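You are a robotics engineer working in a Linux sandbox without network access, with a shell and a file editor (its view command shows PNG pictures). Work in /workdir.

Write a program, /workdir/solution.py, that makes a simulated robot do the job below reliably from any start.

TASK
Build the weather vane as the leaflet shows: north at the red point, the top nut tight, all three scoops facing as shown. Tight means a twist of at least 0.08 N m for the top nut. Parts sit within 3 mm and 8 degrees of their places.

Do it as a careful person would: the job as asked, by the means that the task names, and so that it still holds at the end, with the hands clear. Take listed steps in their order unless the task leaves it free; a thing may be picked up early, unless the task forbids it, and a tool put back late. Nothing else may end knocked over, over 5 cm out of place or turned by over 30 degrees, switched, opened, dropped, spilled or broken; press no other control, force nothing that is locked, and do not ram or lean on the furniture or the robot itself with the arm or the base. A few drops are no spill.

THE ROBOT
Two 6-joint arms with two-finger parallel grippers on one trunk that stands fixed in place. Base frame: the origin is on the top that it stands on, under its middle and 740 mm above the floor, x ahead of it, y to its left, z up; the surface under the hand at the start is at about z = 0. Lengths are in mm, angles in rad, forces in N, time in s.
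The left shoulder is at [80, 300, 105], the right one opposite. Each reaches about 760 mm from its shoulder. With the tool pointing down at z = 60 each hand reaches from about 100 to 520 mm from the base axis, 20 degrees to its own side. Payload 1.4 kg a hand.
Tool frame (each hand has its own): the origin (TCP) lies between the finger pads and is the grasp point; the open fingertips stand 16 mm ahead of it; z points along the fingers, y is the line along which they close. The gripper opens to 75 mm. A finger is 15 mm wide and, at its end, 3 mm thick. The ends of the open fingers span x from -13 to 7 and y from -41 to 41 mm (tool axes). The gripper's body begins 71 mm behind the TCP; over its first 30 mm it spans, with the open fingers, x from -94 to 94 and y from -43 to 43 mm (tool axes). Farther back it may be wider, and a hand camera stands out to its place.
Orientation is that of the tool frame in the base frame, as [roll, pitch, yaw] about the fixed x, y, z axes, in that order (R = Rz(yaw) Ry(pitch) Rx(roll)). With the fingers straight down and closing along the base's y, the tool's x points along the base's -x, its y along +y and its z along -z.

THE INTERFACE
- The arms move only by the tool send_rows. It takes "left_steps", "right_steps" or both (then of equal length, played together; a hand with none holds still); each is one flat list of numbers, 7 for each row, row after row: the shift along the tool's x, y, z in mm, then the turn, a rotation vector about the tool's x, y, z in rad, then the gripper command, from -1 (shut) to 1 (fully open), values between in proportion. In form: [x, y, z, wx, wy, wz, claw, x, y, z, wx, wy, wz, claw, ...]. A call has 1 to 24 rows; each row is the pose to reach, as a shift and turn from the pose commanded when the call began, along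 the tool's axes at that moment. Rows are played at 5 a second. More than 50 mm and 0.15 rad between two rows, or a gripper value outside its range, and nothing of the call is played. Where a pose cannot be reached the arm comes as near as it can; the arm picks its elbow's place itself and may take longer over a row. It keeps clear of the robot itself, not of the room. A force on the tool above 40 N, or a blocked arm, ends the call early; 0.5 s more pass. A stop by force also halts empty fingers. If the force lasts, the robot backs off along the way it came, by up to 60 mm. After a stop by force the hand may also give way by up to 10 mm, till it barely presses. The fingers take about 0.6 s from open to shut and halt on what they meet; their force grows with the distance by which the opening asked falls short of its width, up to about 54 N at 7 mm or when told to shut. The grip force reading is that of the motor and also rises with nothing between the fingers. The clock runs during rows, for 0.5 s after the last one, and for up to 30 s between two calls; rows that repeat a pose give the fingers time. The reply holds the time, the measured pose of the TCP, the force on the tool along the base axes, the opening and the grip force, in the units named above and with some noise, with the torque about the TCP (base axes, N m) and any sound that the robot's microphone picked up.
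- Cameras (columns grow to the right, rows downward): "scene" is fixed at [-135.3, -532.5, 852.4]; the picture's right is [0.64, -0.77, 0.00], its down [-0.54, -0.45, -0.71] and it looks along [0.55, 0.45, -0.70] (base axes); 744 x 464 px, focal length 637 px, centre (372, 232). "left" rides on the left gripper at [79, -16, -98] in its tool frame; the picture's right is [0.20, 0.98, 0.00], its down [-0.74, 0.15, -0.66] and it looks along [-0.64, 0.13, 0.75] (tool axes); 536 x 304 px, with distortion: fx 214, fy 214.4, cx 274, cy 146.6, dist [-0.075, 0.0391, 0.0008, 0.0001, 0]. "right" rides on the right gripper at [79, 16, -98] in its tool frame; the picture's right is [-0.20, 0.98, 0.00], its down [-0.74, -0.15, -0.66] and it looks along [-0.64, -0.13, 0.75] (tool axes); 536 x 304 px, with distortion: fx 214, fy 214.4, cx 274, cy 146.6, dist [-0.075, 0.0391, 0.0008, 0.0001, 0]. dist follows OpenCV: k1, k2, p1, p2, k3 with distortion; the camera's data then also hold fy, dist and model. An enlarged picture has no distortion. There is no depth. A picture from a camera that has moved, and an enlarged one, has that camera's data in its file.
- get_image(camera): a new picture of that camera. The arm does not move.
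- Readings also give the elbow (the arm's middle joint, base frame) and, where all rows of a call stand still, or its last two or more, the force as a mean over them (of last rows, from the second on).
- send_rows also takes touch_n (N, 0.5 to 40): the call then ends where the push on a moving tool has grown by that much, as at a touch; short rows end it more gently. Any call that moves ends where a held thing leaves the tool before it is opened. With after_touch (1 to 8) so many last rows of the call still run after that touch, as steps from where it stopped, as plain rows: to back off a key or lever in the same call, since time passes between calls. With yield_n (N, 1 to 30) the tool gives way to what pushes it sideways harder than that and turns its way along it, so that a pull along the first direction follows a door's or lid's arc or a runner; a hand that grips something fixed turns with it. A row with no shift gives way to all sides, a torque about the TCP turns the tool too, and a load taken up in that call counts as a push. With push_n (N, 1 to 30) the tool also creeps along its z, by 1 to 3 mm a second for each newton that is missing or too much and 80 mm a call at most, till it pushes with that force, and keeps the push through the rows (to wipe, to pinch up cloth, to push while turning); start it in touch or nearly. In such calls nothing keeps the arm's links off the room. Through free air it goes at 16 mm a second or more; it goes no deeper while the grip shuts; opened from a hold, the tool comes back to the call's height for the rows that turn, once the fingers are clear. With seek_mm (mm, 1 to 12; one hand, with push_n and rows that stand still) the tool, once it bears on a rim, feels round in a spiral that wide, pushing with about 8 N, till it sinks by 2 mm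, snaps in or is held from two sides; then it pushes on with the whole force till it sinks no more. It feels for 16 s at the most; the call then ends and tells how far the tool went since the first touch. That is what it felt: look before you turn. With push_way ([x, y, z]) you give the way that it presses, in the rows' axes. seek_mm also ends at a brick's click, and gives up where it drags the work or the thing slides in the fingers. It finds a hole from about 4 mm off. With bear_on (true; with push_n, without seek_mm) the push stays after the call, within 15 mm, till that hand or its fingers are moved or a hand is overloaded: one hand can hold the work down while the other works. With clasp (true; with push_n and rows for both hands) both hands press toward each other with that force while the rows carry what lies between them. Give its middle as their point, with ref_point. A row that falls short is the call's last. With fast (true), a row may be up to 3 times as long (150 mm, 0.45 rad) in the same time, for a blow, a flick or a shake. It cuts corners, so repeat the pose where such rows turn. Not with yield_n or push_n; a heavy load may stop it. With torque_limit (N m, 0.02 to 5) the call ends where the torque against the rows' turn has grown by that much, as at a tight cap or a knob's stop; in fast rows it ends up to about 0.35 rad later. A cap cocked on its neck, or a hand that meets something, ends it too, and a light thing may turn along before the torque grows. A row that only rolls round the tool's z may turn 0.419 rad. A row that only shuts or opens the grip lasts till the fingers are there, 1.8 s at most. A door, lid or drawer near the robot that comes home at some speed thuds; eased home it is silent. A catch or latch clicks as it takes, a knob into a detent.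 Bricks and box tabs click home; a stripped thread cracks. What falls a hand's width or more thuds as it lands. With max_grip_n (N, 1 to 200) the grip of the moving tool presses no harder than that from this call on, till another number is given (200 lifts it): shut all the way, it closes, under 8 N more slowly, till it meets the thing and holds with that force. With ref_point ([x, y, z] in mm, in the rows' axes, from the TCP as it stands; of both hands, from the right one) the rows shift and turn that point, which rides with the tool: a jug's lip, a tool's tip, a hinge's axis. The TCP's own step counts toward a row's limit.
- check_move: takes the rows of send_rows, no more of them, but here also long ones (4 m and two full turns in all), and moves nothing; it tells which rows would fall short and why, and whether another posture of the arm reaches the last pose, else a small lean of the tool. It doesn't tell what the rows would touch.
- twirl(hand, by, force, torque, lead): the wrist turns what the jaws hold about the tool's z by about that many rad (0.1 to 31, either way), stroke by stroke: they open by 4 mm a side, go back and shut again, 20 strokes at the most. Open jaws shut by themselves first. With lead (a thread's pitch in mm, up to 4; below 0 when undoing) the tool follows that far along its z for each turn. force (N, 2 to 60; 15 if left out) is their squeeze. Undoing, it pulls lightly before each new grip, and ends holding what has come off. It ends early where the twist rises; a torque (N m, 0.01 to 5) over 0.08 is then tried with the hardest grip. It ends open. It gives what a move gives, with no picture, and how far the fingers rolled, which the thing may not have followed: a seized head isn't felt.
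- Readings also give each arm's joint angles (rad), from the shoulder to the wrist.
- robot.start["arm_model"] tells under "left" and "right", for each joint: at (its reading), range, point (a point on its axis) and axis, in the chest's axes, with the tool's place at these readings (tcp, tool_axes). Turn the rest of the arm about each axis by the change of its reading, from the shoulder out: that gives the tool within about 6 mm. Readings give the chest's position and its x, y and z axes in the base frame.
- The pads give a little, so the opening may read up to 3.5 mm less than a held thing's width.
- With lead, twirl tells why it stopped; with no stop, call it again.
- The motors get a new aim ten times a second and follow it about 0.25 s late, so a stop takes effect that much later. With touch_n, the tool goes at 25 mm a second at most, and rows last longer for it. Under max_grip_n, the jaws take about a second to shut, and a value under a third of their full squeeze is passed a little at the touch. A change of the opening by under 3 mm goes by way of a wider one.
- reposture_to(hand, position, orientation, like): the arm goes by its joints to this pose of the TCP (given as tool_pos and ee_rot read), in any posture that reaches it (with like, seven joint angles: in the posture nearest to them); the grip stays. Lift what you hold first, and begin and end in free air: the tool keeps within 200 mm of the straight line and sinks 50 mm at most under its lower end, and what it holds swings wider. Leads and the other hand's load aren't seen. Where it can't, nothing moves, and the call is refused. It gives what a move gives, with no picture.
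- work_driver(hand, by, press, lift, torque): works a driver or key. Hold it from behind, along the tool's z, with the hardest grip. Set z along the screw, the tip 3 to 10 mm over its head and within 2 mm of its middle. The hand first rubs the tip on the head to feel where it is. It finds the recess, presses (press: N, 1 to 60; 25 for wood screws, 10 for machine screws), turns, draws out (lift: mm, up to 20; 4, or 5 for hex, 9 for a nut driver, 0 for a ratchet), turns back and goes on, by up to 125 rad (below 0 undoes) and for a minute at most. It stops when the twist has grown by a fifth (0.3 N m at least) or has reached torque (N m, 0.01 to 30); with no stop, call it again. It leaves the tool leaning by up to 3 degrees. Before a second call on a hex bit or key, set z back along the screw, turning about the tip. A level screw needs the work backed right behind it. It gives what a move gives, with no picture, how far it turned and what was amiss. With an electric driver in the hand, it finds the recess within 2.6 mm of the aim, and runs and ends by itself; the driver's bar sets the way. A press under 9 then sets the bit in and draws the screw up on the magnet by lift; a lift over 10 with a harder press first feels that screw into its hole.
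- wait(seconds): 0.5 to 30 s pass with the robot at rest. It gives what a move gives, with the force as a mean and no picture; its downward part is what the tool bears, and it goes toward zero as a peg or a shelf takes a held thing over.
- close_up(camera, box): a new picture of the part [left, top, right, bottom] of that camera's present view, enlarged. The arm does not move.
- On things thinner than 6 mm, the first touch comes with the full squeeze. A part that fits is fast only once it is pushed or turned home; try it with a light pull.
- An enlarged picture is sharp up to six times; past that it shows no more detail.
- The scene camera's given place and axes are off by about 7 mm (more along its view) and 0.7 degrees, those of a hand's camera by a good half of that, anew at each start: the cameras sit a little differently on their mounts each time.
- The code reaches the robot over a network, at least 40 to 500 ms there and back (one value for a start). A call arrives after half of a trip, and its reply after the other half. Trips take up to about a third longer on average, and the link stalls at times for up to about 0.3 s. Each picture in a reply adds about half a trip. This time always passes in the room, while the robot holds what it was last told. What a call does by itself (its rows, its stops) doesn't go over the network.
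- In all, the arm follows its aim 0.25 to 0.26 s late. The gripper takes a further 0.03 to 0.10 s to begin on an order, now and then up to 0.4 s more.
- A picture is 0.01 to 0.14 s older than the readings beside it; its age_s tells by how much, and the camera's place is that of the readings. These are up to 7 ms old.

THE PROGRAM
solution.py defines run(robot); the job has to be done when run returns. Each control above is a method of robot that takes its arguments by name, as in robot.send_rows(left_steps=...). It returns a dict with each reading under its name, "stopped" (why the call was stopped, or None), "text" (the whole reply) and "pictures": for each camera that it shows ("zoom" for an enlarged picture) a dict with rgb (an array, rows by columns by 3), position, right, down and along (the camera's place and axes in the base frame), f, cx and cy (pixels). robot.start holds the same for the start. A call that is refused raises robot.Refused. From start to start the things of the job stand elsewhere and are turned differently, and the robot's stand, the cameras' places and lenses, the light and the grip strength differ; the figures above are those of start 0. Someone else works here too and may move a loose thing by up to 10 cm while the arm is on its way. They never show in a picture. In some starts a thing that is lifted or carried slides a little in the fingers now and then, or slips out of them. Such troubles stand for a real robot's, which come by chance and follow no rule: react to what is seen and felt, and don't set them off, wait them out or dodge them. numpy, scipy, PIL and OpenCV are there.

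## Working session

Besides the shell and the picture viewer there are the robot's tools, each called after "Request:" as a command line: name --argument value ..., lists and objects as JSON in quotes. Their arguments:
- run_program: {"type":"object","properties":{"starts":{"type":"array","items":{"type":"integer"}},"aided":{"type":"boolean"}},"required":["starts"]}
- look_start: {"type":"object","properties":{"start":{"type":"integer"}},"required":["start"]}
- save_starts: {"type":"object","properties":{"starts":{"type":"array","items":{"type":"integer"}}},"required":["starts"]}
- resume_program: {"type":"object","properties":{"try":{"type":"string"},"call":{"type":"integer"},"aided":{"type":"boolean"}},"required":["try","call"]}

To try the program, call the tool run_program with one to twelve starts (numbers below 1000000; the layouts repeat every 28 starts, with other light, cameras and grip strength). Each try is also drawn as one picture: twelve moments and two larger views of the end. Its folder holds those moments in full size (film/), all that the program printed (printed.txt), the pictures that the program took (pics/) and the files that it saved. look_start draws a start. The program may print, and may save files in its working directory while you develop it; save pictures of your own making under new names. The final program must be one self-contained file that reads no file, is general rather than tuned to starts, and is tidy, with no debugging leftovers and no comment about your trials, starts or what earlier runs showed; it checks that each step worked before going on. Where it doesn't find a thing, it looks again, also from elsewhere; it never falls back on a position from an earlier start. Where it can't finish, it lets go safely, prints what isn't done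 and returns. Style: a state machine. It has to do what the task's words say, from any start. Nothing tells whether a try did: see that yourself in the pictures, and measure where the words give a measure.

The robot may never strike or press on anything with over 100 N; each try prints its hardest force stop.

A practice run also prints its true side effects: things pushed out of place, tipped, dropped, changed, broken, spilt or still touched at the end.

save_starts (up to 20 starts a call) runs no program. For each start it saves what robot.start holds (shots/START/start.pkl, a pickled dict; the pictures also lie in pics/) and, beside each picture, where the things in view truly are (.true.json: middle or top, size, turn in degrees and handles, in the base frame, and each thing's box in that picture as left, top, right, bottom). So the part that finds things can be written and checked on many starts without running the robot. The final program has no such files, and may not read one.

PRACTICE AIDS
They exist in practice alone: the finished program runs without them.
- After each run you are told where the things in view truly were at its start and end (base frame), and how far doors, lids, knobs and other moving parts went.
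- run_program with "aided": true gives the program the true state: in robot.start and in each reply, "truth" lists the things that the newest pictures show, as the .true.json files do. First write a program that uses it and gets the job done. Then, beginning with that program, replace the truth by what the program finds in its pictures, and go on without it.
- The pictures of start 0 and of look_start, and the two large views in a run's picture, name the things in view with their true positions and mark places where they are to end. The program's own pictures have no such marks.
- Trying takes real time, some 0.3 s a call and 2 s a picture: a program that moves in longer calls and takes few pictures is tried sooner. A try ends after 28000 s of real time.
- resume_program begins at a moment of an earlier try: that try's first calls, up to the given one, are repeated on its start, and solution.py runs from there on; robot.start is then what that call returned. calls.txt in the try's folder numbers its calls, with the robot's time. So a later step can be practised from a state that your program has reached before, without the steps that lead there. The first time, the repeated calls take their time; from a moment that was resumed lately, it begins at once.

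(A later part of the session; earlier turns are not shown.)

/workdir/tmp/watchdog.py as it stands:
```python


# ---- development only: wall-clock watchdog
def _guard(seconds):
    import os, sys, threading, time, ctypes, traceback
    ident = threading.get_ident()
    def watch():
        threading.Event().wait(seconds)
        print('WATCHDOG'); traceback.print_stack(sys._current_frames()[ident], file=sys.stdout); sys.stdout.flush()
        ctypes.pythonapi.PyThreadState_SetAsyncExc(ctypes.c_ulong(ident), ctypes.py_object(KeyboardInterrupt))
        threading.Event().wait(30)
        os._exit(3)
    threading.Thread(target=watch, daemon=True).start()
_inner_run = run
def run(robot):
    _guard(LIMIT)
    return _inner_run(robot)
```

```bash
cd /workdir; sed -n '/^def run/,$p' tmp/x6.py; grep -v '^ *$' runs/016_start0/printed.txt | cut -c1-170 | sed -n '1,6p;50,75p'
```

```text
def run(robot):
    robot = Counting(robot); room, more = load(robot, '/workdir/runs/015_start0/nut_turned.pkl')
    O = np.zeros(3); seat, span, h = more['seat'], more['span'], more['h']; arm, helper = room.arms
    at = lambda h, yaw=0: shifted(seat @ upright(O, -yaw), h * Z)
    h = 4.5; n = int(span / 0.14) + 1; still = 0; old = None
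    for k in range(26):
        bear(arm, [(at(h), O, 0), (at(h), -1.0 * Z, 1), (at(h - 0.3, span), -1.0 * Z, n)], 3)
        lag = difference(arm.read_pose(), arm.aim)
        tr = truth_of(robot._r.get_image(camera='right'), 'nut', 'wheel'); CALLS[0] += 1
        print(k, CALLS[0], 'lag %.2f' % (lag[5] / DEG), 'z %.2f' % ((arm.tool @ arm.grip)[2, 3] - at(0)[2, 3]), arm.reading('wrist_torque'), arm.reading('gripper_force'), tr, [l for l in arm.link.readings['text'].split('\n') if 'sound' in l.lower() or 'heard' in l.lower()])
        if old is not None and abs(wrap((old - tr[-1][1]) * DEG)) < 90 * DEG:
            still += 1; show('tight', helper.look(apply(seat, box(30, 30, (-5, 35))), 4), []); print(arm.link.readings['text'][-300:] if still == 1 else '')
        old = tr[-1][1]; h = max(h - 0.3, -1)
        bear(arm, [(at(h, span), O, 0), (at(h, span), O, 1)], 0)
        arm.opening = 38
        bear(arm, [(at(h, span), O, 0), (at(h, span), O, 2), (at(h), O, n)], 0)
        if still == 3: break
        arm.set_jaws(0, 1, max_grip_n=12)
    thing = arm.held; arm.held = None; thing.pose = seat
    arm.glide(backed_by(arm.tool, [35])[0])
    for a in room.arms: look_at(room, a, thing)
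    save(room, 'done_nut')
0 218 lag 0.35 z 5.46 [0.08, 0.03, 0.03] 10.2 [([314.0, 14.0, 148.0], 110.0, 0), ([320.0, 0.0, 174.0], -180.0, 0)] []
1 223 lag 0.78 z 4.27 [0.03, 0.0, 0.06] 11.9 [([314.0, 14.0, 148.0], 110.0, 0), ([320.0, 0.0, 174.0], 66.0, 0)] []
2 228 lag 0.67 z 3.97 [0.06, 0.03, 0.02] 9.6 [([314.0, 14.0, 148.0], 110.0, 0), ([320.0, 0.0, 174.0], -49.0, 0)] []
3 233 lag 0.55 z 3.74 [0.07, -0.01, 0.0] 11.4 [([314.0, 14.0, 148.0], 110.0, 0), ([320.0, 0.0, 173.0], -163.0, 0)] []
4 238 lag 0.67 z 2.92 [0.06, -0.02, 0.04] 9.6 [([314.0, 14.0, 148.0], 110.0, 0), ([320.0, 0.0, 173.0], 82.0, 0)] []
5 243 lag 0.38 z 3.13 [0.0, -0.06, 0.02] 10.7 [([314.0, 14.0, 148.0], 110.0, 0), ([320.0, 0.0, 173.0], -33.0, 0)] []
```

```bash
cd /workdir; ls; wc -l src/*.py tmp/*.py; cat xb.sh
```

```text
__pycache__
pics
runs
shots
solution.py
src
start0
tmp
xb.sh
    98 src/a_geom.py
   158 src/b_shape.py
    83 src/c_parts.py
   239 src/d_fit.py
   130 src/e_kin.py
   195 src/f_arm.py
   245 src/g_room.py
   129 src/h_cal.py
   258 src/i_find.py
   132 src/j_grip.py
   104 src/k_work.py
    39 tmp/calan.py
    15 tmp/calfit.py
     0 tmp/collect1.py
    67 tmp/dev.py
    29 tmp/dim2.py
    23 tmp/dim3.py
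    55 tmp/dims.py
    47 tmp/fing.py
    49 tmp/fing2.py
    37 tmp/kin0.py
    27 tmp/leaf.py
    38 tmp/lib.py
     9 tmp/mo.py
    28 tmp/mock.py
    44 tmp/models0.py
    15 tmp/mt.py
    12 tmp/offl.py
    24 tmp/t1.py
    13 tmp/t10.py
    23 tmp/t11.py
     8 tmp/t2.py
    21 tmp/t3.py
    23 tmp/t4.py
     9 tmp/t5.py
    14 tmp/t6.py
    15 tmp/t7.py
    14 tmp/t8.py
    12 tmp/t9.py
    17 tmp/watchdog.py
    39 tmp/x1.py
    30 tmp/x2.py
    70 tmp/x3.py
    53 tmp/x4.py
    56 tmp/x5.py
    38 tmp/x6.py
    36 tmp/x7.py
    22 tmp/x8.py
    53 tmp/x_cal.py
  2895 total
#!/bin/bash
# usage: xb.sh LIMIT files...   (development build with watchdog)
L=$1; shift
(cat "$@"; echo; echo "LIMIT = $L"; cat tmp/watchdog.py) > solution.py; python3 -m py_compile solution.py
```

```bash
cd /workdir; cat src/a_geom.py src/b_shape.py src/c_parts.py
```

```text
"""Builds the weather vane of the leaflet with two arms.

Lengths are in mm and angles in rad. A pose is a 4 x 4 matrix.
"""
import functools
import itertools

import cv2
import numpy as np
from scipy.optimize import least_squares
from scipy.spatial import ConvexHull, cKDTree
from scipy.spatial.transform import Rotation

X, Y, Z = np.eye(3)
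DEG = np.pi / 180


# ---------------------------------------------------------------- poses

def rot(vector):
    return cv2.Rodrigues(np.asarray(vector, float))[0]


def rotvec(matrix):
    return Rotation.from_matrix(matrix[:3, :3]).as_rotvec()


def pose(position=(0, 0, 0), turn=np.eye(3)):
    out = np.eye(4)
    out[:3, :3] = turn
    out[:3, 3] = position
    return out


def inv(T):
    return pose(-T[:3, :3].T @ T[:3, 3], T[:3, :3].T)


def apply(T, points):
    return np.asarray(points, float) @ T[:3, :3].T + T[:3, 3]


def unit(v):
    v = np.asarray(v, float)
    return v / np.maximum(np.linalg.norm(v, axis=-1, keepdims=True), 1e-9)


def norm(v):
    return float(np.linalg.norm(v))


def wrap(angle, period=2 * np.pi):
    return (angle + period / 2) % period - period / 2


def azimuth(v):
    return float(np.arctan2(v[1], v[0]))


def angle_between(a, b):
    return float(np.arctan2(norm(np.cross(a, b)), np.dot(a, b)))


def swing(a, b):
    """The shortest rotation that takes direction a to direction b."""
    axis = np.cross(a, b)
    if norm(axis) < 1e-9:
        axis = np.cross(a, X if abs(a[0]) < 0.9 else Y)
    return rot(unit(axis) * angle_between(a, b))


def shifted(T, shift):
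    return pose(T[:3, 3] + shift, T[:3, :3])


def nudged(T, step):
    """T shifted by step[:3] and turned about its own origin by step[3:], along the outer axes."""
    return pose(T[:3, 3] + step[:3], rot(step[3:]) @ T[:3, :3])


def difference(T, origin):
    """The step that nudges origin onto T."""
    return np.r_[T[:3, 3] - origin[:3, 3], rotvec(T[:3, :3] @ origin[:3, :3].T)]


def turned_about(T, point, vector):
    R = rot(vector)
    return pose(point + R @ (T[:3, 3] - point), R @ T[:3, :3])


def upright(position, yaw=0.0):
    return pose(position, rot(Z * yaw))


def stiffness(shift, turn):
    """Information matrix of a pose that is known to within these spreads."""
    return np.diag(1 / np.r_[np.ones(3) * shift, np.ones(3) * turn] ** 2)


# ---------------------------------------------------------------- shapes

def box(x, y, z):
    """Corners of a box; a number stands for a width about zero, a pair for two ends."""
    spans = [s if np.ndim(s) else (-s / 2, s / 2) for s in (x, y, z)]
    return np.array(list(itertools.product(*spans)), float)


def ring(radius, z, count=32):
    a = np.arange(count) * 2 * np.pi / count
    return np.c_[radius * np.cos(a), radius * np.sin(a), np.full(count, z)]


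def lathe(profile, count=32):
    return np.vstack([ring(r, z, count) for r, z in profile])


def frame(width, depth, z, centre=(0, 0)):
    corners = np.array([[-1, -1], [1, -1], [1, 1], [-1, 1]]) * [width / 2, depth / 2] + centre
    return np.c_[corners, np.full(4, z)]


def grid(length, width, count=5):
    spots = itertools.product(np.linspace(-0.5, 0.5, count), repeat=2)
    return np.array([(x * length, y * width, 0) for x, y in spots])


def spun(points, angle):
    return points @ rot(Z * angle).T


def thinned(points, grain):
    return points[np.unique(np.round(points / grain), axis=0, return_index=True)[1]]


class Block:
    """Convex solids, each given by its corners, of which only the room that they take matters."""

    def __init__(self, *solids):
        hulls = [ConvexHull(corners) for corners in solids]
        self.planes = [np.unique(hull.equations.round(6), axis=0) for hull in hulls]
        self.corners = [hull.points[hull.vertices] for hull in hulls]
        self.balls = [(c.mean(0), np.linalg.norm(c - c.mean(0), axis=1).max()) for c in self.corners]
        low, high = np.vstack(self.corners).min(0), np.vstack(self.corners).max(0)
        self.middle, self.half = (low + high) / 2, (high - low) / 2

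    def gap(self, points, within):
        return np.min([(points @ planes[:, :3].T + planes[:, 3]).max(-1) for planes in self.planes], 0)

    def hides(self, eye, points, margin=0.0):
        """Which points lie behind the solids, grown by margin, as seen from eye."""
        hidden = np.zeros(len(points), bool)
        rays = points - eye
        length = np.linalg.norm(rays, axis=1)
        rays = rays / length[:, None]
        for planes, (centre, radius) in zip(self.planes, self.balls):
            near = ~hidden & (np.sum((centre - eye) ** 2) - (rays @ (centre - eye)) ** 2 < (radius + margin + 1) ** 2)
            if near.any():
                slope = rays[near] @ planes[:, :3].T
                slope[np.abs(slope) < 1e-9] = 1e-9
                at = (margin - planes[:, 3] - planes[:, :3] @ eye) / slope
                enter = np.where(slope < 0, at, 0).max(1)
                leave = np.where(slope > 0, at, np.inf).min(1)
                hidden[near] = (enter < leave) & (enter < length[near])
        return hidden


class Shape(Block):
    """A rigid thing made of convex solids and of closed lines drawn on them.

    solids: (corners, tone); lines: (corners, normal, tone). A line runs anticlockwise about
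    its normal, and its tone is that of the area that it encloses.
    """

    def __init__(self, solids, lines=(), spacing=1.5, crease=50 * DEG):
        super().__init__(*(corners for corners, _ in solids))
        rows = []

        def sample(a, b, n1, n2, outward, sharp, tone):
            count = max(1, round(norm(b - a) / spacing))
            for t in (np.arange(count) + 0.5) / count:
                rows.append(np.r_[a + t * (b - a), (b - a) / count, n1, n2, outward, sharp, TONES.index(tone)])

        for corners, tone in solids:
            hull = ConvexHull(corners)
            normals = hull.equations[:, :3]
            for i, k in zip(*np.nonzero(hull.neighbors > np.arange(len(normals))[:, None])):
                n1, n2 = normals[i], normals[hull.neighbors[i, k]]
                if n1 @ n2 < 0.99999:
                    a, b = corners[np.delete(hull.simplices[i], k)]
                    sample(a, b, n1, n2, unit(n1 + n2), n1 @ n2 < np.cos(crease), tone)
        for corners, normal, tone in lines:
            for a, b in zip(corners, np.roll(corners, -1, 0)):
                sample(a, b, normal, normal, unit(np.cross(b - a, normal)), 2, tone)
        rows = np.array(rows)
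        self.points, self.along, self.n1, self.n2, self.outward = np.split(rows[:, :15], 5, 1)
        self.sharp, self.tone = rows[:, 15].astype(int), rows[:, 16].astype(int)

    def outline(self, eye):
        """Indices of the edge samples that face eye, and which of them part two tones."""
        rays = eye - self.points
        f1, f2 = np.sum(rays * self.n1, 1), np.sum(rays * self.n2, 1)
        rim = (f1 > 0) != (f2 > 0)
        square = np.minimum(f1, f2) > 0.12 * np.linalg.norm(rays, axis=1)
        index = np.nonzero(rim | (square & (self.sharp > 0)))[0]
        return index, (rim | (self.sharp == 2))[index]

    def skin(self):
        """Points all over the surface, about 2 mm apart."""
        patches = []
        for corners in self.corners:
            for a, b, c in corners[ConvexHull(corners).simplices]:
                count = int(max(norm(b - a), norm(c - a), norm(c - b)) / 1.5) + 1
                u, v = np.array(np.triu_indices(count + 1)) / count
                patches.append(a + np.outer(u, b - a) + np.outer(1 - v, c - a))
        return thinned(np.vstack(patches), 2)

    def core(self):
        """Points well inside the solids."""
        return np.vstack([c.mean(0) + share * (c - c.mean(0)) for c in self.corners for share in (0.6, 0.8)])

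    def tree(self):
        return cKDTree(self.skin)

    def filling(self):
        """Balls (x, y, z, radius) that stand for the shape when it is carried."""
        points = thinned(self.skin, 7)
        return np.c_[points, np.ones(len(points))]

    def gap(self, points, within):
        """Distance of points from the shape; where it is over within, a smaller one may be given."""
        gap = np.linalg.norm(np.maximum(np.abs(points - self.middle) - self.half, 0), axis=-1)
        near = gap < within
        if near.any():
            gap[near] = self.tree.query(points[near], eps=0.05)[0]
        return gap


# How a tone stands out from what lies round it, as weights of log red, green and blue.
CONTRAST = {
    'any': (0, 0, 0),
    'dark': (-0.33, -0.33, -0.33),
    'light': (0.33, 0.33, 0.33),
    'orange': (0.5, 0, -0.5),
    'red': (0.6, -0.6, 0),
    'blue': (-0.6, 0, 0.6),
    'green': (-0.7, 0.7, 0),
    'yellow': (0.2, 0.3, -0.5),
    'wood': (0.9, 0, -0.9),
}
TONES = list(CONTRAST)
CONTRASTS = np.array(list(CONTRAST.values()), np.float32)


# ---------------------------------------------------------------- the kit

BOARD_TOP = 11.0
DISC_TOP, SOCKET_TOP, SOCKET_RING, SHOULDER, MAST_TOP = 17.0, 28.6, 62.0, 147.0, 158.0
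WHEEL_RING, WHEEL_SOCKET_TOP = 66.0, 18.0
STEM_BACK, STEM_END = -7.1, -38.0
RACK_X, RACK_FLOOR, RACK_TOP = 145.0, 4.0, 16.0


def base_shape():
    """The compass base; its origin lies on the board and its x points north."""
    solids = [(lathe([(78, 0), (80, 2), (80, DISC_TOP - 2), (79.4, DISC_TOP - 0.6), (78, DISC_TOP)], 96), 'any'),
              (lathe([(4, DISC_TOP), (4, SHOULDER - 1), (3.2, SHOULDER)], 20), 'any'),
              (lathe([(2.9, SHOULDER), (2.9, MAST_TOP - 1), (2, MAST_TOP)], 20), 'any')]
    lines, star = [], []
    for turn in np.arange(4) * np.pi / 2:
        socket = box((SOCKET_RING - 6.75, SOCKET_RING + 6.75), 23.4, (DISC_TOP, SOCKET_TOP))
        solids.append((spun(socket, turn), 'dark'))
        lines.append((spun(frame(5.4, 14.4, SOCKET_TOP, (SOCKET_RING, 0)), turn), Z, 'any'))
        star.append(spun(np.array([[51.3, 0, DISC_TOP], [11.8, 11.8, DISC_TOP]]), turn))
    return Shape(solids, lines + [(np.vstack(star), Z, 'dark')], 2.5)


def sign_shape(tone):
    """A sign faces along x; its origin is the foot of its tab."""
    plate = np.vstack([box(5, 32.6, (12.7, 45.3)), box(3.6, 34, (12.7, 45.3)), box(3.6, 32.6, (12, 46))])
    return Shape([(plate, tone), (box(5, 12.2, (0, 12.5)), tone)])


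def tube_shape(radius, height, tone, solids=(), lines=()):
    bores = [(ring(4.3, height), Z, 'dark'), (ring(4.3, 0)[::-1], -Z, 'dark')]
    return Shape([(lathe([(radius, 0), (radius, height)]), tone), *solids], [*bores, *lines])


def arrow_shape():
    def section(x, width, height):
        return box((x, x), width, (20.5 - height / 2, 20.5 + height / 2))

    shaft = np.vstack([section(-46, 4.5, 7.5), section(64, 4.5, 7.5)])
    head = np.vstack([section(63.2, 8.5, 25), section(90, 7.5, 0.5)])
    tail = np.vstack([section(-45, 3, 6.5), section(-60.7, 3, 34), section(-88.3, 3, 34)])
    return tube_shape(9.5, 45, 'dark', [(part, 'dark') for part in (shaft, head, tail)])


def wheel_shape():
    solids, lines = [], []
    for turn in np.arange(3) * 2 * np.pi / 3:
        solids.append((spun(box((11, WHEEL_RING - 7), 8, (0.5, 7.5)), turn), 'any'))
        solids.append((spun(box((WHEEL_RING - 7.4, WHEEL_RING + 7.4), 14.8, (0, WHEEL_SOCKET_TOP)), turn), 'any'))
        lines.append((spun(frame(7.4, 7.4, WHEEL_SOCKET_TOP, (WHEEL_RING, 0)), turn), Z, 'dark'))
    return tube_shape(12, 20, 'any', solids, lines)


def nut_shape():
    body = lathe([(7, 0), (13, 3.5), (13, 17.3), (11.4, 19.1), (5.9, 22)])
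    return Shape([(body, 'any')], [(ring(5.9, 22), Z, 'any'), (ring(3, 0)[::-1], -Z, 'any')], 1)


class Scoop(Shape):
    """A scoop opens along x and has its stem below; its origin is the middle of its rim."""

    def __init__(self, DR=7.2, DX=-17.0):
        forward_turn = rot(Y * np.pi / 2).T
        cup = lathe([(20 * np.cos(a), -20 * np.sin(a)) for a in np.linspace(0, 1.45, 9)], 40) @ forward_turn
        stem = box((STEM_BACK - 3.2, STEM_BACK + 3.2), 6.4, (STEM_END, -17))
        rings = [(ring(radius, depth, 40) @ forward_turn, X, 'any') for radius, depth in ((18.5, 0), (DR, DX))]
        super().__init__([(cup, 'orange'), (stem, 'orange')], rings, 1.0)

    def hides(self, eye, points, margin=0.0):
        """The inside of the cup is in sight through its mouth."""
        mouth = eye + (points - eye) * eye[0] / np.maximum(eye[0] - points[:, :1], 1e-6)
        inside = (eye[0] > 0) & (np.linalg.norm(points, axis=1) < 19.2) & (np.linalg.norm(mouth, axis=1) < 18)
        return super().hides(eye, points, margin) & ~inside


BASE = base_shape()
SIGNS = ('south', 'north', 'west', 'east')
ORDER = (*SIGNS, 'sleeve', 'arrow', 'wheel', 'nut', 'scoop', 'scoop', 'scoop')
SHAPES = {'south': sign_shape('blue'), 'north': sign_shape('red'), 'west': sign_shape('green'),
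          'east': sign_shape('yellow'), 'sleeve': tube_shape(9, 65, 'any'), 'arrow': arrow_shape(),
          'wheel': wheel_shape(), 'nut': nut_shape(), 'scoop': Scoop()}
```

```bash
cd /workdir; cat src/d_fit.py src/e_kin.py
```

```text
# ---------------------------------------------------------------- pictures and fitting

def behind_balls(balls, eye, points):
    """Which points cannot be seen from eye for the balls (x, y, z, radius)."""
    rays, centres = points - eye, balls[:, :3] - eye
    length = np.linalg.norm(rays, axis=1)
    rays = rays / length[:, None]
    middle = unit(rays.mean(0))
    distance = np.linalg.norm(centres, axis=1)
    cone = np.arccos(min(1, (rays @ middle).min())) + np.arcsin(np.minimum(balls[:, 3] / distance, 1))
    near = (centres @ middle > distance * np.cos(np.minimum(cone, np.pi))) & (distance > balls[:, 3])
    along = rays @ centres[near].T
    inside = distance[near] ** 2 - along ** 2 < balls[near, 3] ** 2
    return np.any(inside & (along > 0) & (along < length[:, None]), 1)


UNSEEN = 0.15


class View:
    """A picture without distortion, the pose of its camera, and what may block the sight."""

    def __init__(self, picture):
        rgb = np.ascontiguousarray(picture['rgb'], np.uint8)
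        self.f, self.centre = float(picture['f']), np.array([picture['cx'], picture['cy']], float) - 0.5
        if 'dist' in picture:
            given = np.array([[self.f, 0, self.centre[0]], [0, picture['fy'], self.centre[1]], [0, 0, 1]])
            ideal = np.array([[self.f, 0, self.centre[0]], [0, self.f, self.centre[1]], [0, 0, 1]])
            rgb = cv2.undistort(rgb, given, np.asarray(picture['dist'], float), None, ideal)
        self.rgb = rgb
        self.size = np.array(rgb.shape[1::-1])
        self.log = np.log(cv2.GaussianBlur(rgb.astype(np.float32), (0, 0), 0.7) + 14)
        axes = np.c_[picture['right'], picture['down'], picture['along']]
        self.pose = pose(picture['position'], Rotation.from_matrix(axes).as_matrix())
        self.blockers, self.balls = [], np.zeros((0, 4))
        self.known, self.layers = np.zeros(rgb.shape[:2], bool), {}

    @property
    def eye(self):
        return self.pose[:3, 3]

    def project(self, points):
        local = apply(inv(self.pose), points)
        return local[..., :2] / np.maximum(local[..., 2:], 1e-3) * self.f + self.centre

    def rays(self, pixels):
        flat = (np.asarray(pixels, float) - self.centre) / self.f
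        return unit(np.concatenate([flat, np.ones_like(flat[..., :1])], -1)) @ self.pose[:3, :3].T

    def on_level(self, pixels, z):
        rays = self.rays(pixels)
        return self.eye + rays * (z - self.eye[2]) / np.minimum(rays[..., 2:], -1e-3)

    def sees(self, points, border=3):
        pixels = self.project(points)
        seen = np.all((pixels > border) & (pixels < self.size - 1 - border), 1)
        seen &= (points - self.eye) @ self.pose[:3, 2] > 20
        for shape, T, margin in self.blockers:
            if seen.any():
                back = inv(T)
                seen[seen] = ~shape.hides(apply(back, self.eye), apply(back, points[seen]), margin)
        if seen.any():
            seen[seen] = ~behind_balls(self.balls, self.eye, points[seen])
        return seen

    def sample(self, image, pixels):
        pixels = pixels.astype(np.float32)
        return cv2.remap(image, pixels[..., 0], pixels[..., 1], cv2.INTER_LINEAR, borderMode=cv2.BORDER_REPLICATE)

    def edges(self, shrink, tone, sector):
        """How clearly the shrunk picture shows an edge of this tone that faces this way, from 0 to 1."""
        if shrink not in self.layers:
            def shrunk(image):
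                return cv2.resize(image, None, fx=shrink, fy=shrink, interpolation=cv2.INTER_AREA)

            small = cv2.GaussianBlur(shrunk(self.log), (0, 0), 0.8)
            slopes = [cv2.Sobel(small, cv2.CV_32F, *d, scale=0.25) for d in ((1, 0), (0, 1))]
            self.layers[shrink] = (*slopes, shrunk(self.known.astype(np.float32)) > 0.3)
        if (shrink, tone, sector) not in self.layers:
            (gx, gy, known), angle = self.layers[shrink], sector * np.pi / 8
            fall, across = -(gx * np.cos(angle) + gy * np.sin(angle)), gy * np.cos(angle) - gx * np.sin(angle)
            size = np.maximum(fall @ CONTRASTS[tone], 0) if tone else np.sqrt(np.mean(fall ** 2, 2))
            size = size ** 2 / (size ** 2 + 0.05 ** 2 + 2 * np.mean(across ** 2, 2))
            self.layers[shrink, tone, sector] = np.where(known, UNSEEN, size).astype(np.float32)
        return self.layers[shrink, tone, sector]


class Trace:
    """The visible edges of a shape in one view, with the picture's edges across each of them."""

    def __init__(self, shape, T, view, reach, most=260, whole=False):
        eye = apply(inv(T), view.eye)
        index, toned = shape.outline(eye)
        keep = view.sees(apply(T, shape.points[index])) | whole
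        index, toned, self.share = index[keep], toned[keep], keep.sum() / max(len(keep), 1)
        lifted = shape.points[index] + 0.05 * shape.outward[index]
        keep = ~shape.hides(eye, lifted + 0.3 * unit(eye - lifted), -0.02)
        index, toned = index[keep], toned[keep]
        points = apply(T, shape.points[index])
        pixels = view.project(points)
        along = view.project(points + shape.along[index] @ T[:3, :3].T) - pixels
        total = np.cumsum(np.linalg.norm(along, axis=1))
        self.view, self.count = view, 0
        if len(index) < 4 or total[-1] < 12:
            return
        marks = np.linspace(0, total[-1], int(min(most, total[-1] / 2.5)) + 1)[:-1] + 1
        pick = np.unique(np.searchsorted(total, marks))
        index, toned, points, pixels, along = index[pick], toned[pick], points[pick], pixels[pick], unit(along[pick])
        beside = shape.points[index] + 0.5 * shape.outward[index]
        toned &= (shape.sharp[index] == 2) | ~shape.hides(eye, beside + 200 * unit(beside - eye))
        normal = along[:, ::-1] * [1, -1]
        out = view.project(points + 0.2 * shape.outward[index] @ T[:3, :3].T) - pixels
        normal *= np.where(np.sum(normal * out, 1) < 0, -1, 1)[:, None]
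        self.count, self.index, self.local = len(index), index, shape.points[index]
        self.pixels, self.normal = pixels, normal
        self.weight = np.where(toned, 1.0, 0.5)
        self.scale = view.f / np.median((points - view.eye) @ view.pose[:3, 2])
        self.tones = np.where(toned, shape.tone[index], 0)
        self.swelling = (toned & (shape.sharp[index] != 2)) * self.scale
        if reach:
            self.search(along, self.tones, int(np.clip(reach * self.scale, 4, 70)))

    def search(self, along, tones, reach):
        steps = np.arange(-reach - 2, reach + 3)
        line = self.pixels[:, None] + steps[:, None] * self.normal[:, None]
        profile = sum(self.view.sample(self.view.log, line + k * along[:, None]) for k in (-1.5, 0, 1.5)) / 3
        fall = profile[:, :-2] - profile[:, 2:]
        plain = np.sqrt(np.mean(fall ** 2, 2))
        signed = np.einsum('nkc,nc->nk', fall, CONTRASTS[tones])
        edge = np.where(tones[:, None] > 0, np.maximum(signed, 0), plain)
        left, middle, right = edge[:, :-2], edge[:, 1:-1], edge[:, 2:]
        peak = np.where((middle > left) & (middle >= right), middle, 0)
        best = np.argsort(-peak, 1)[:, :5]
        left, middle, right, peak = (np.take_along_axis(a, best, 1) for a in (left, middle, right, peak))
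        self.offsets = best - reach + np.clip(0.5 * (left - right) / np.minimum(left - 2 * middle + right, -1e-6), -1, 1)
        floor = 0.03 + 1.5 * np.median(plain)
        self.strength = peak ** 2 / (peak ** 2 + floor ** 2) * (peak / (peak[:, :1] + 1e-6)) ** 0.3

    def residuals(self, T, swell, blur):
        """Misfit of each sample in pixels, its weight, and its change with a nudge of T and with swell."""
        view = self.view
        points = apply(T, self.local)
        local = apply(inv(view.pose), points)
        flat = local[:, :2] / local[:, 2:]
        moved = np.sum((flat * view.f + view.centre - self.pixels) * self.normal, 1) + swell * self.swelling
        gaps = self.offsets - moved[:, None]
        likely = self.strength * np.exp(-0.5 * (gaps / blur) ** 2)
        best = likely.argmax(1)[:, None]
        pull = np.c_[self.normal, -np.sum(self.normal * flat, 1)] * (view.f / local[:, 2:]) @ view.pose[:3, :3].T
        return (np.take_along_axis(gaps, best, 1)[:, 0], likely.max(1) * self.weight,
                np.c_[pull, np.cross(points - T[:3, 3], pull), self.swelling])


class Fit:
    """A fitted pose and how well it is known.

    score tells how far the pictures bear out its edges, least the same for the edges that run in
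    the worst direction, and share how much of it is in sight.
    """

    def __init__(self, T, score=0.0, info=np.zeros((6, 6)), share=0.0, least=0.0):
        self.pose, self.score, self.info, self.share, self.least = T, score, info, share, least


def fit(shape, start, views, prior, reaches=(6, 3, 1.5), most=260, anchor=None):
    """Moves a shape from start until its edges lie on those in the views.

    prior is the information that holds it to anchor (start, if none is given); reaches are the
    distances in mm over which edges are sought, round by round. Sheen and blur make an outline
    look a little wider or narrower than it is, so this swell is fitted too.
    """
    T, anchor, swell = start, start if anchor is None else anchor, 0.0
    held = np.pad(prior, (0, 1)) + np.diag([0] * 6 + [0.22 ** -2])
    for reach in reaches:
        traces = [t for t in (Trace(shape, T, view, reach, most) for view in views) if t.count]
        if not traces:
            return Fit(start)
        for share in (0.6, 0.45, 0.3, 0.2):
            info, pull = np.zeros((7, 7)), np.zeros(7)
            for trace in traces:
                blur = max(share * reach * trace.scale, 1.0)
                gap, weight, change = trace.residuals(T, swell, blur)
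                weight = weight / (blur ** 2 * max(1, trace.count / 40))
                info += (change.T * weight) @ change
                pull += change.T @ (weight * gap)
            step = np.linalg.solve(info + held, pull - held @ np.r_[difference(T, anchor), swell])
            T, swell = nudged(T, step[:6]), np.clip(swell + step[6], -0.6, 0.6)
    support = np.concatenate([t.residuals(T, swell, max(1.0, 0.3 * t.scale))[1] for t in traces])
    weight = np.concatenate([t.weight for t in traces])
    facing = (np.vstack([t.normal for t in traces]) @ ring(1, 0, 16)[:8, :2].T) ** 4
    info = info[:6, :6] - np.outer(info[6, :6], info[6, :6]) / (info + held)[6, 6]
    return Fit(T, support.sum() / weight.sum(), info, max(t.share for t in traces),
               np.min(support @ facing / (weight @ facing + 0.5)))


def best_fit(shape, starts, views, prior, anchor=None, tries=24, good=0.7, reaches=(4, 2.5, 1.5, 1)):
    """The best fit from the starts, shaken until it is good, as edges are easily mistaken for their neighbours."""
    anchor, random = starts[0] if anchor is None else anchor, np.random.default_rng(1)

    def merit(found):
        step = difference(found.pose, anchor)
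        return found.score - 0.002 * step @ prior @ step

    best = max((fit(shape, start, views, prior, reaches, anchor=anchor) for start in starts), key=merit)
    for _ in range(tries):
        if best.score > good:
            break
        spread = np.linalg.cholesky(np.linalg.inv(prior + best.info * random.choice([3e-4, 2e-3])))
        start = nudged(best.pose, 1.3 * spread @ random.normal(size=6))
        best = max(best, fit(shape, start, views, prior, reaches, anchor=anchor), key=merit)
    return best


def slide(shape, starts, view, reach, keep=3, grain=1.2, level=False):
    """Slides each starting pose across the view, or level with the table, up to reach mm; returns the best few."""
    depth = (np.mean([apply(T, shape.middle) for T in starts], 0) - view.eye) @ view.pose[:3, 2]
    if depth < 30:
        return []
    shrink = min(1.0, 1.25 ** round(np.log(depth / view.f / grain) / np.log(1.25)))
    lens = np.diag([view.f * shrink, view.f * shrink, 1])
    lens[:2, 2] = (view.centre + 0.5) * shrink - 0.5
    lens = lens @ view.pose[:3, :3].T
    steps, span, found = grain * (np.eye(3) if level else view.pose[:3, :3])[:, :2], int(np.ceil(reach / grain)), []
    for T in starts:
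        trace = Trace(shape, T, view, None, 130, level)
        if trace.count < 8:
            continue
        warps = np.tile(np.c_[lens @ steps, Z], (trace.count, 1, 1))
        warps[:, :, 2] = (apply(T, trace.local) - steps @ [span, span] - view.eye) @ lens.T
        sectors = np.round(np.arctan2(trace.normal[:, 1], trace.normal[:, 0]) * 8 / np.pi).astype(int)
        total = np.zeros((2 * span + 1,) * 2, np.float32)
        for warp, sector, tone, weight in zip(warps, sectors, trace.tones, trace.weight):
            edges = cv2.warpPerspective(view.edges(shrink, tone, sector % (16 if tone else 8)), warp, total.shape,
                                        flags=cv2.WARP_INVERSE_MAP | cv2.INTER_NEAREST, borderValue=UNSEEN)
            cv2.scaleAdd(edges, weight, total, total)
        v, u = np.unravel_index(total.argmax(), total.shape)
        found.append(Fit(shifted(T, steps @ [u - span, v - span]), float(total.max()) / (trace.weight.sum() + 6)))
    return sorted(found, key=lambda f: -f.score)[:keep]

# ---------------------------------------------------------------- the arms' build

UPPER_ARM, FOREARM, WRIST, HAND = 264.0, np.array([245.0, 0, 60]), 74.0, np.array([44.0, 0, 166.3])
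DOWN = np.diag([-1.0, 1, -1])
# Joints as used here: heading, shoulder, elbow, wrist pitch, wrist yaw, roll.
LOWEST = np.array([-2.58, -1.535, 0.035, -1.535, -1.535, -2.059])
HIGHEST = np.array([2.58, 2.059, 3.054, 1.535, 1.535, 2.059])
REACH_LOW, REACH_HIGH = np.r_[-2.0, -0.75, LOWEST[2:] + 0.06], np.r_[2.0, HIGHEST[1:] - 0.06]


def about(axis, angles):
    """Rotation matrices about the x, y or z axis (0, 1 or 2), one for each angle."""
    out = np.zeros(np.shape(angles) + (3, 3))
    i, k = (axis + 1) % 3, (axis + 2) % 3
    out[..., axis, axis] = 1
    out[..., i, i] = out[..., k, k] = np.cos(angles)
    out[..., k, i] = np.sin(angles)
    out[..., i, k] = -out[..., k, i]
    return out


def chain(side, q):
    """Shoulder, elbow, wrist, the wrist's rotation and the tool's pose for joint angles q (..., 6)."""
    q = np.moveaxis(np.asarray(q, float), -1, 0)
    R = about(2, q[0])
    shoulder = np.array([60, 300 * side, 105]) + 20 * R[..., 0]
    R = R @ about(1, q[1])
    elbow = shoulder + UPPER_ARM * R[..., 2]
    R = R @ about(1, q[2] - np.pi / 2)
    wrist = elbow + R @ FOREARM
    cuff = R @ about(1, q[3] - np.pi / 2)
    R = cuff @ about(0, q[4]) @ about(2, q[5]) @ DOWN
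    tool = np.zeros(R.shape[:-2] + (4, 4))
    tool[..., :3, :3], tool[..., :3, 3], tool[..., 3, 3] = R, wrist - WRIST * cuff[..., 2] + R @ HAND, 1
    return shoulder, elbow, wrist, cuff, tool


def forward(side, q):
    return chain(side, q)[4]


def inverse(side, T):
    """Joint angles for tool poses T (..., 4, 4); nan where the arm is too short."""
    R = T[..., :3, :3]
    reach = T[..., :3, 3] - R @ HAND - [60, 300 * side, 105]
    heading = np.arctan2(reach[..., 1], reach[..., 0])
    R = about(2, -heading) @ R @ DOWN
    pitch = np.arctan2(R[..., 0, 2], R[..., 2, 2])
    yaw = -np.arcsin(np.clip(R[..., 1, 2], -1, 1))
    roll = np.arctan2(R[..., 1, 0], R[..., 1, 1])
    out = np.hypot(reach[..., 0], reach[..., 1]) - 20 + WRIST * np.sin(pitch)
    up = reach[..., 2] + WRIST * np.cos(pitch)
    span = np.hypot(out, up)
    cosine = (UPPER_ARM ** 2 + span ** 2 - FOREARM @ FOREARM) / (2 * UPPER_ARM * span)
    shoulder = np.arctan2(out, up) - np.arccos(np.where(np.abs(cosine) < 1, cosine, np.nan))
    fore = np.arctan2(FOREARM[2], FOREARM[0]) - np.arctan2(up - UPPER_ARM * np.cos(shoulder),
                                                           out - UPPER_ARM * np.sin(shoulder))
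    return np.stack([heading, shoulder, fore - shoulder + np.pi / 2, pitch - fore + np.pi / 2, yaw, roll], -1)


def slack(q):
    """How far the joints are from their ends, at the least."""
    return np.nan_to_num(np.minimum(q - LOWEST, HIGHEST - q).min(-1), nan=-1)


def comfort(q):
    """How far the joints are inside the range that is planned with."""
    return np.nan_to_num(np.minimum(q - REACH_LOW, REACH_HIGH - q).min(-1), nan=-1)


def leaning(position, heading, lean):
    """A tool pose whose fingers point down, leant forward along heading, and close across it."""
    return pose(position, rot(Z * heading) @ rot(-Y * lean) @ DOWN)


def sag(side, q):
    """How far the weight of the links bends each joint beyond its reading."""
    shoulder, elbow, wrist, cuff, tool = chain(side, q)
    axes, position = tool[..., :3, :3], tool[..., :3, 3]
    knuckle = position - axes @ HAND
    weights = [(1.3, (shoulder + elbow) / 2), (1.0, (elbow + wrist) / 2), (0.45, wrist + cuff @ [30, 0, -59]),
               (0.4, knuckle), (0.7, position + axes @ [-35, 0, -90])]
    joints = [(shoulder, cuff[..., 1], 0.06), (elbow, cuff[..., 1], 0.17), (wrist, cuff[..., 1], 0.13),
              (knuckle, cuff[..., 0], 0.75), (knuckle, -axes[..., 2], 0.1)]
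    bends = [np.zeros(np.shape(q)[:-1])]
    for i, (point, axis, give) in enumerate(joints):
        moment = sum(mass * (centre - point) for mass, centre in weights[i:])
        bends.append(give * DEG * 0.00981 * (moment[..., 0] * axis[..., 1] - moment[..., 1] * axis[..., 0]))
    return np.stack(bends, -1)


def finger_shape(opening):
    """The two fingers as the hand's camera sees them."""
    tip = np.array([[7, 0, 16], [7, 1.25, 16], [-4.5, 0, 16], [-4.5, 2.25, 16], [-18.2, 0, 3],
                    [8.8, 0, -25], [6.8, 8.5, -25], [-33.2, 0, -25], [-33.2, 8, -25]])
    root = np.array([[6.3, 0.1, 3], [-17.7, 0.1, 2.5], [16.8, 1.5, -56], [7.3, 24, -56], [-63.2, 1.5, -56],
                     [-63.2, 22.5, -56]])
    return Shape([((part + [0, opening / 2, 0]) * [1, way, 1], 'dark') for part in (tip, root) for way in (1, -1)],
                 crease=np.pi)


def finger_balls():
    """Balls (x, y, z, radius) that fill one finger whose pad lies in the plane y = 0."""
    balls = []
    for z in (14.5, 12, 9, 5.5, 1.5, -3, -8, -14, -21, -29, -38, -48, -58):
        back = np.interp(z, [-58, -40, -20, 3, 16], [-90, -50, -31, -17, -5])
        radius = np.interp(z, [-58, -20, 0, 16], [13.5, 6, 2.8, 1.6])
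        count = int(np.ceil((8 - back - 2 * radius) / (1.4 * radius + 1))) + 1
        balls += [(x, radius, z, radius) for x in np.linspace(back + radius, 8 - radius, count)]
    return np.array(balls)


FINGER_BALLS = finger_balls()
BODY_BALLS = np.array([(x, y, -80, 12) for x in np.linspace(-84, -4, 6) for y in np.linspace(-33, 33, 5)]
                      + [(-44, 0, z, 32) for z in (-105, -130, -155, -180)] + [(-82, 0, -100, 18)]
                      + [(x, 0, -112 + x / 7, 10) for x in (-5, 10, 25, 40, 55)])


def finger_pair(opening):
    finger = FINGER_BALLS + [0, opening / 2, 0, 0]
    return np.vstack([finger, finger * [1, -1, 1, 1]])


def hand_balls(side, opening):
    return np.vstack([finger_pair(opening), BODY_BALLS, [(83, -16 * side, -104, 19)]])


def placed(balls, T):
    return np.c_[apply(T, balls[:, :3]), balls[:, 3]]
```

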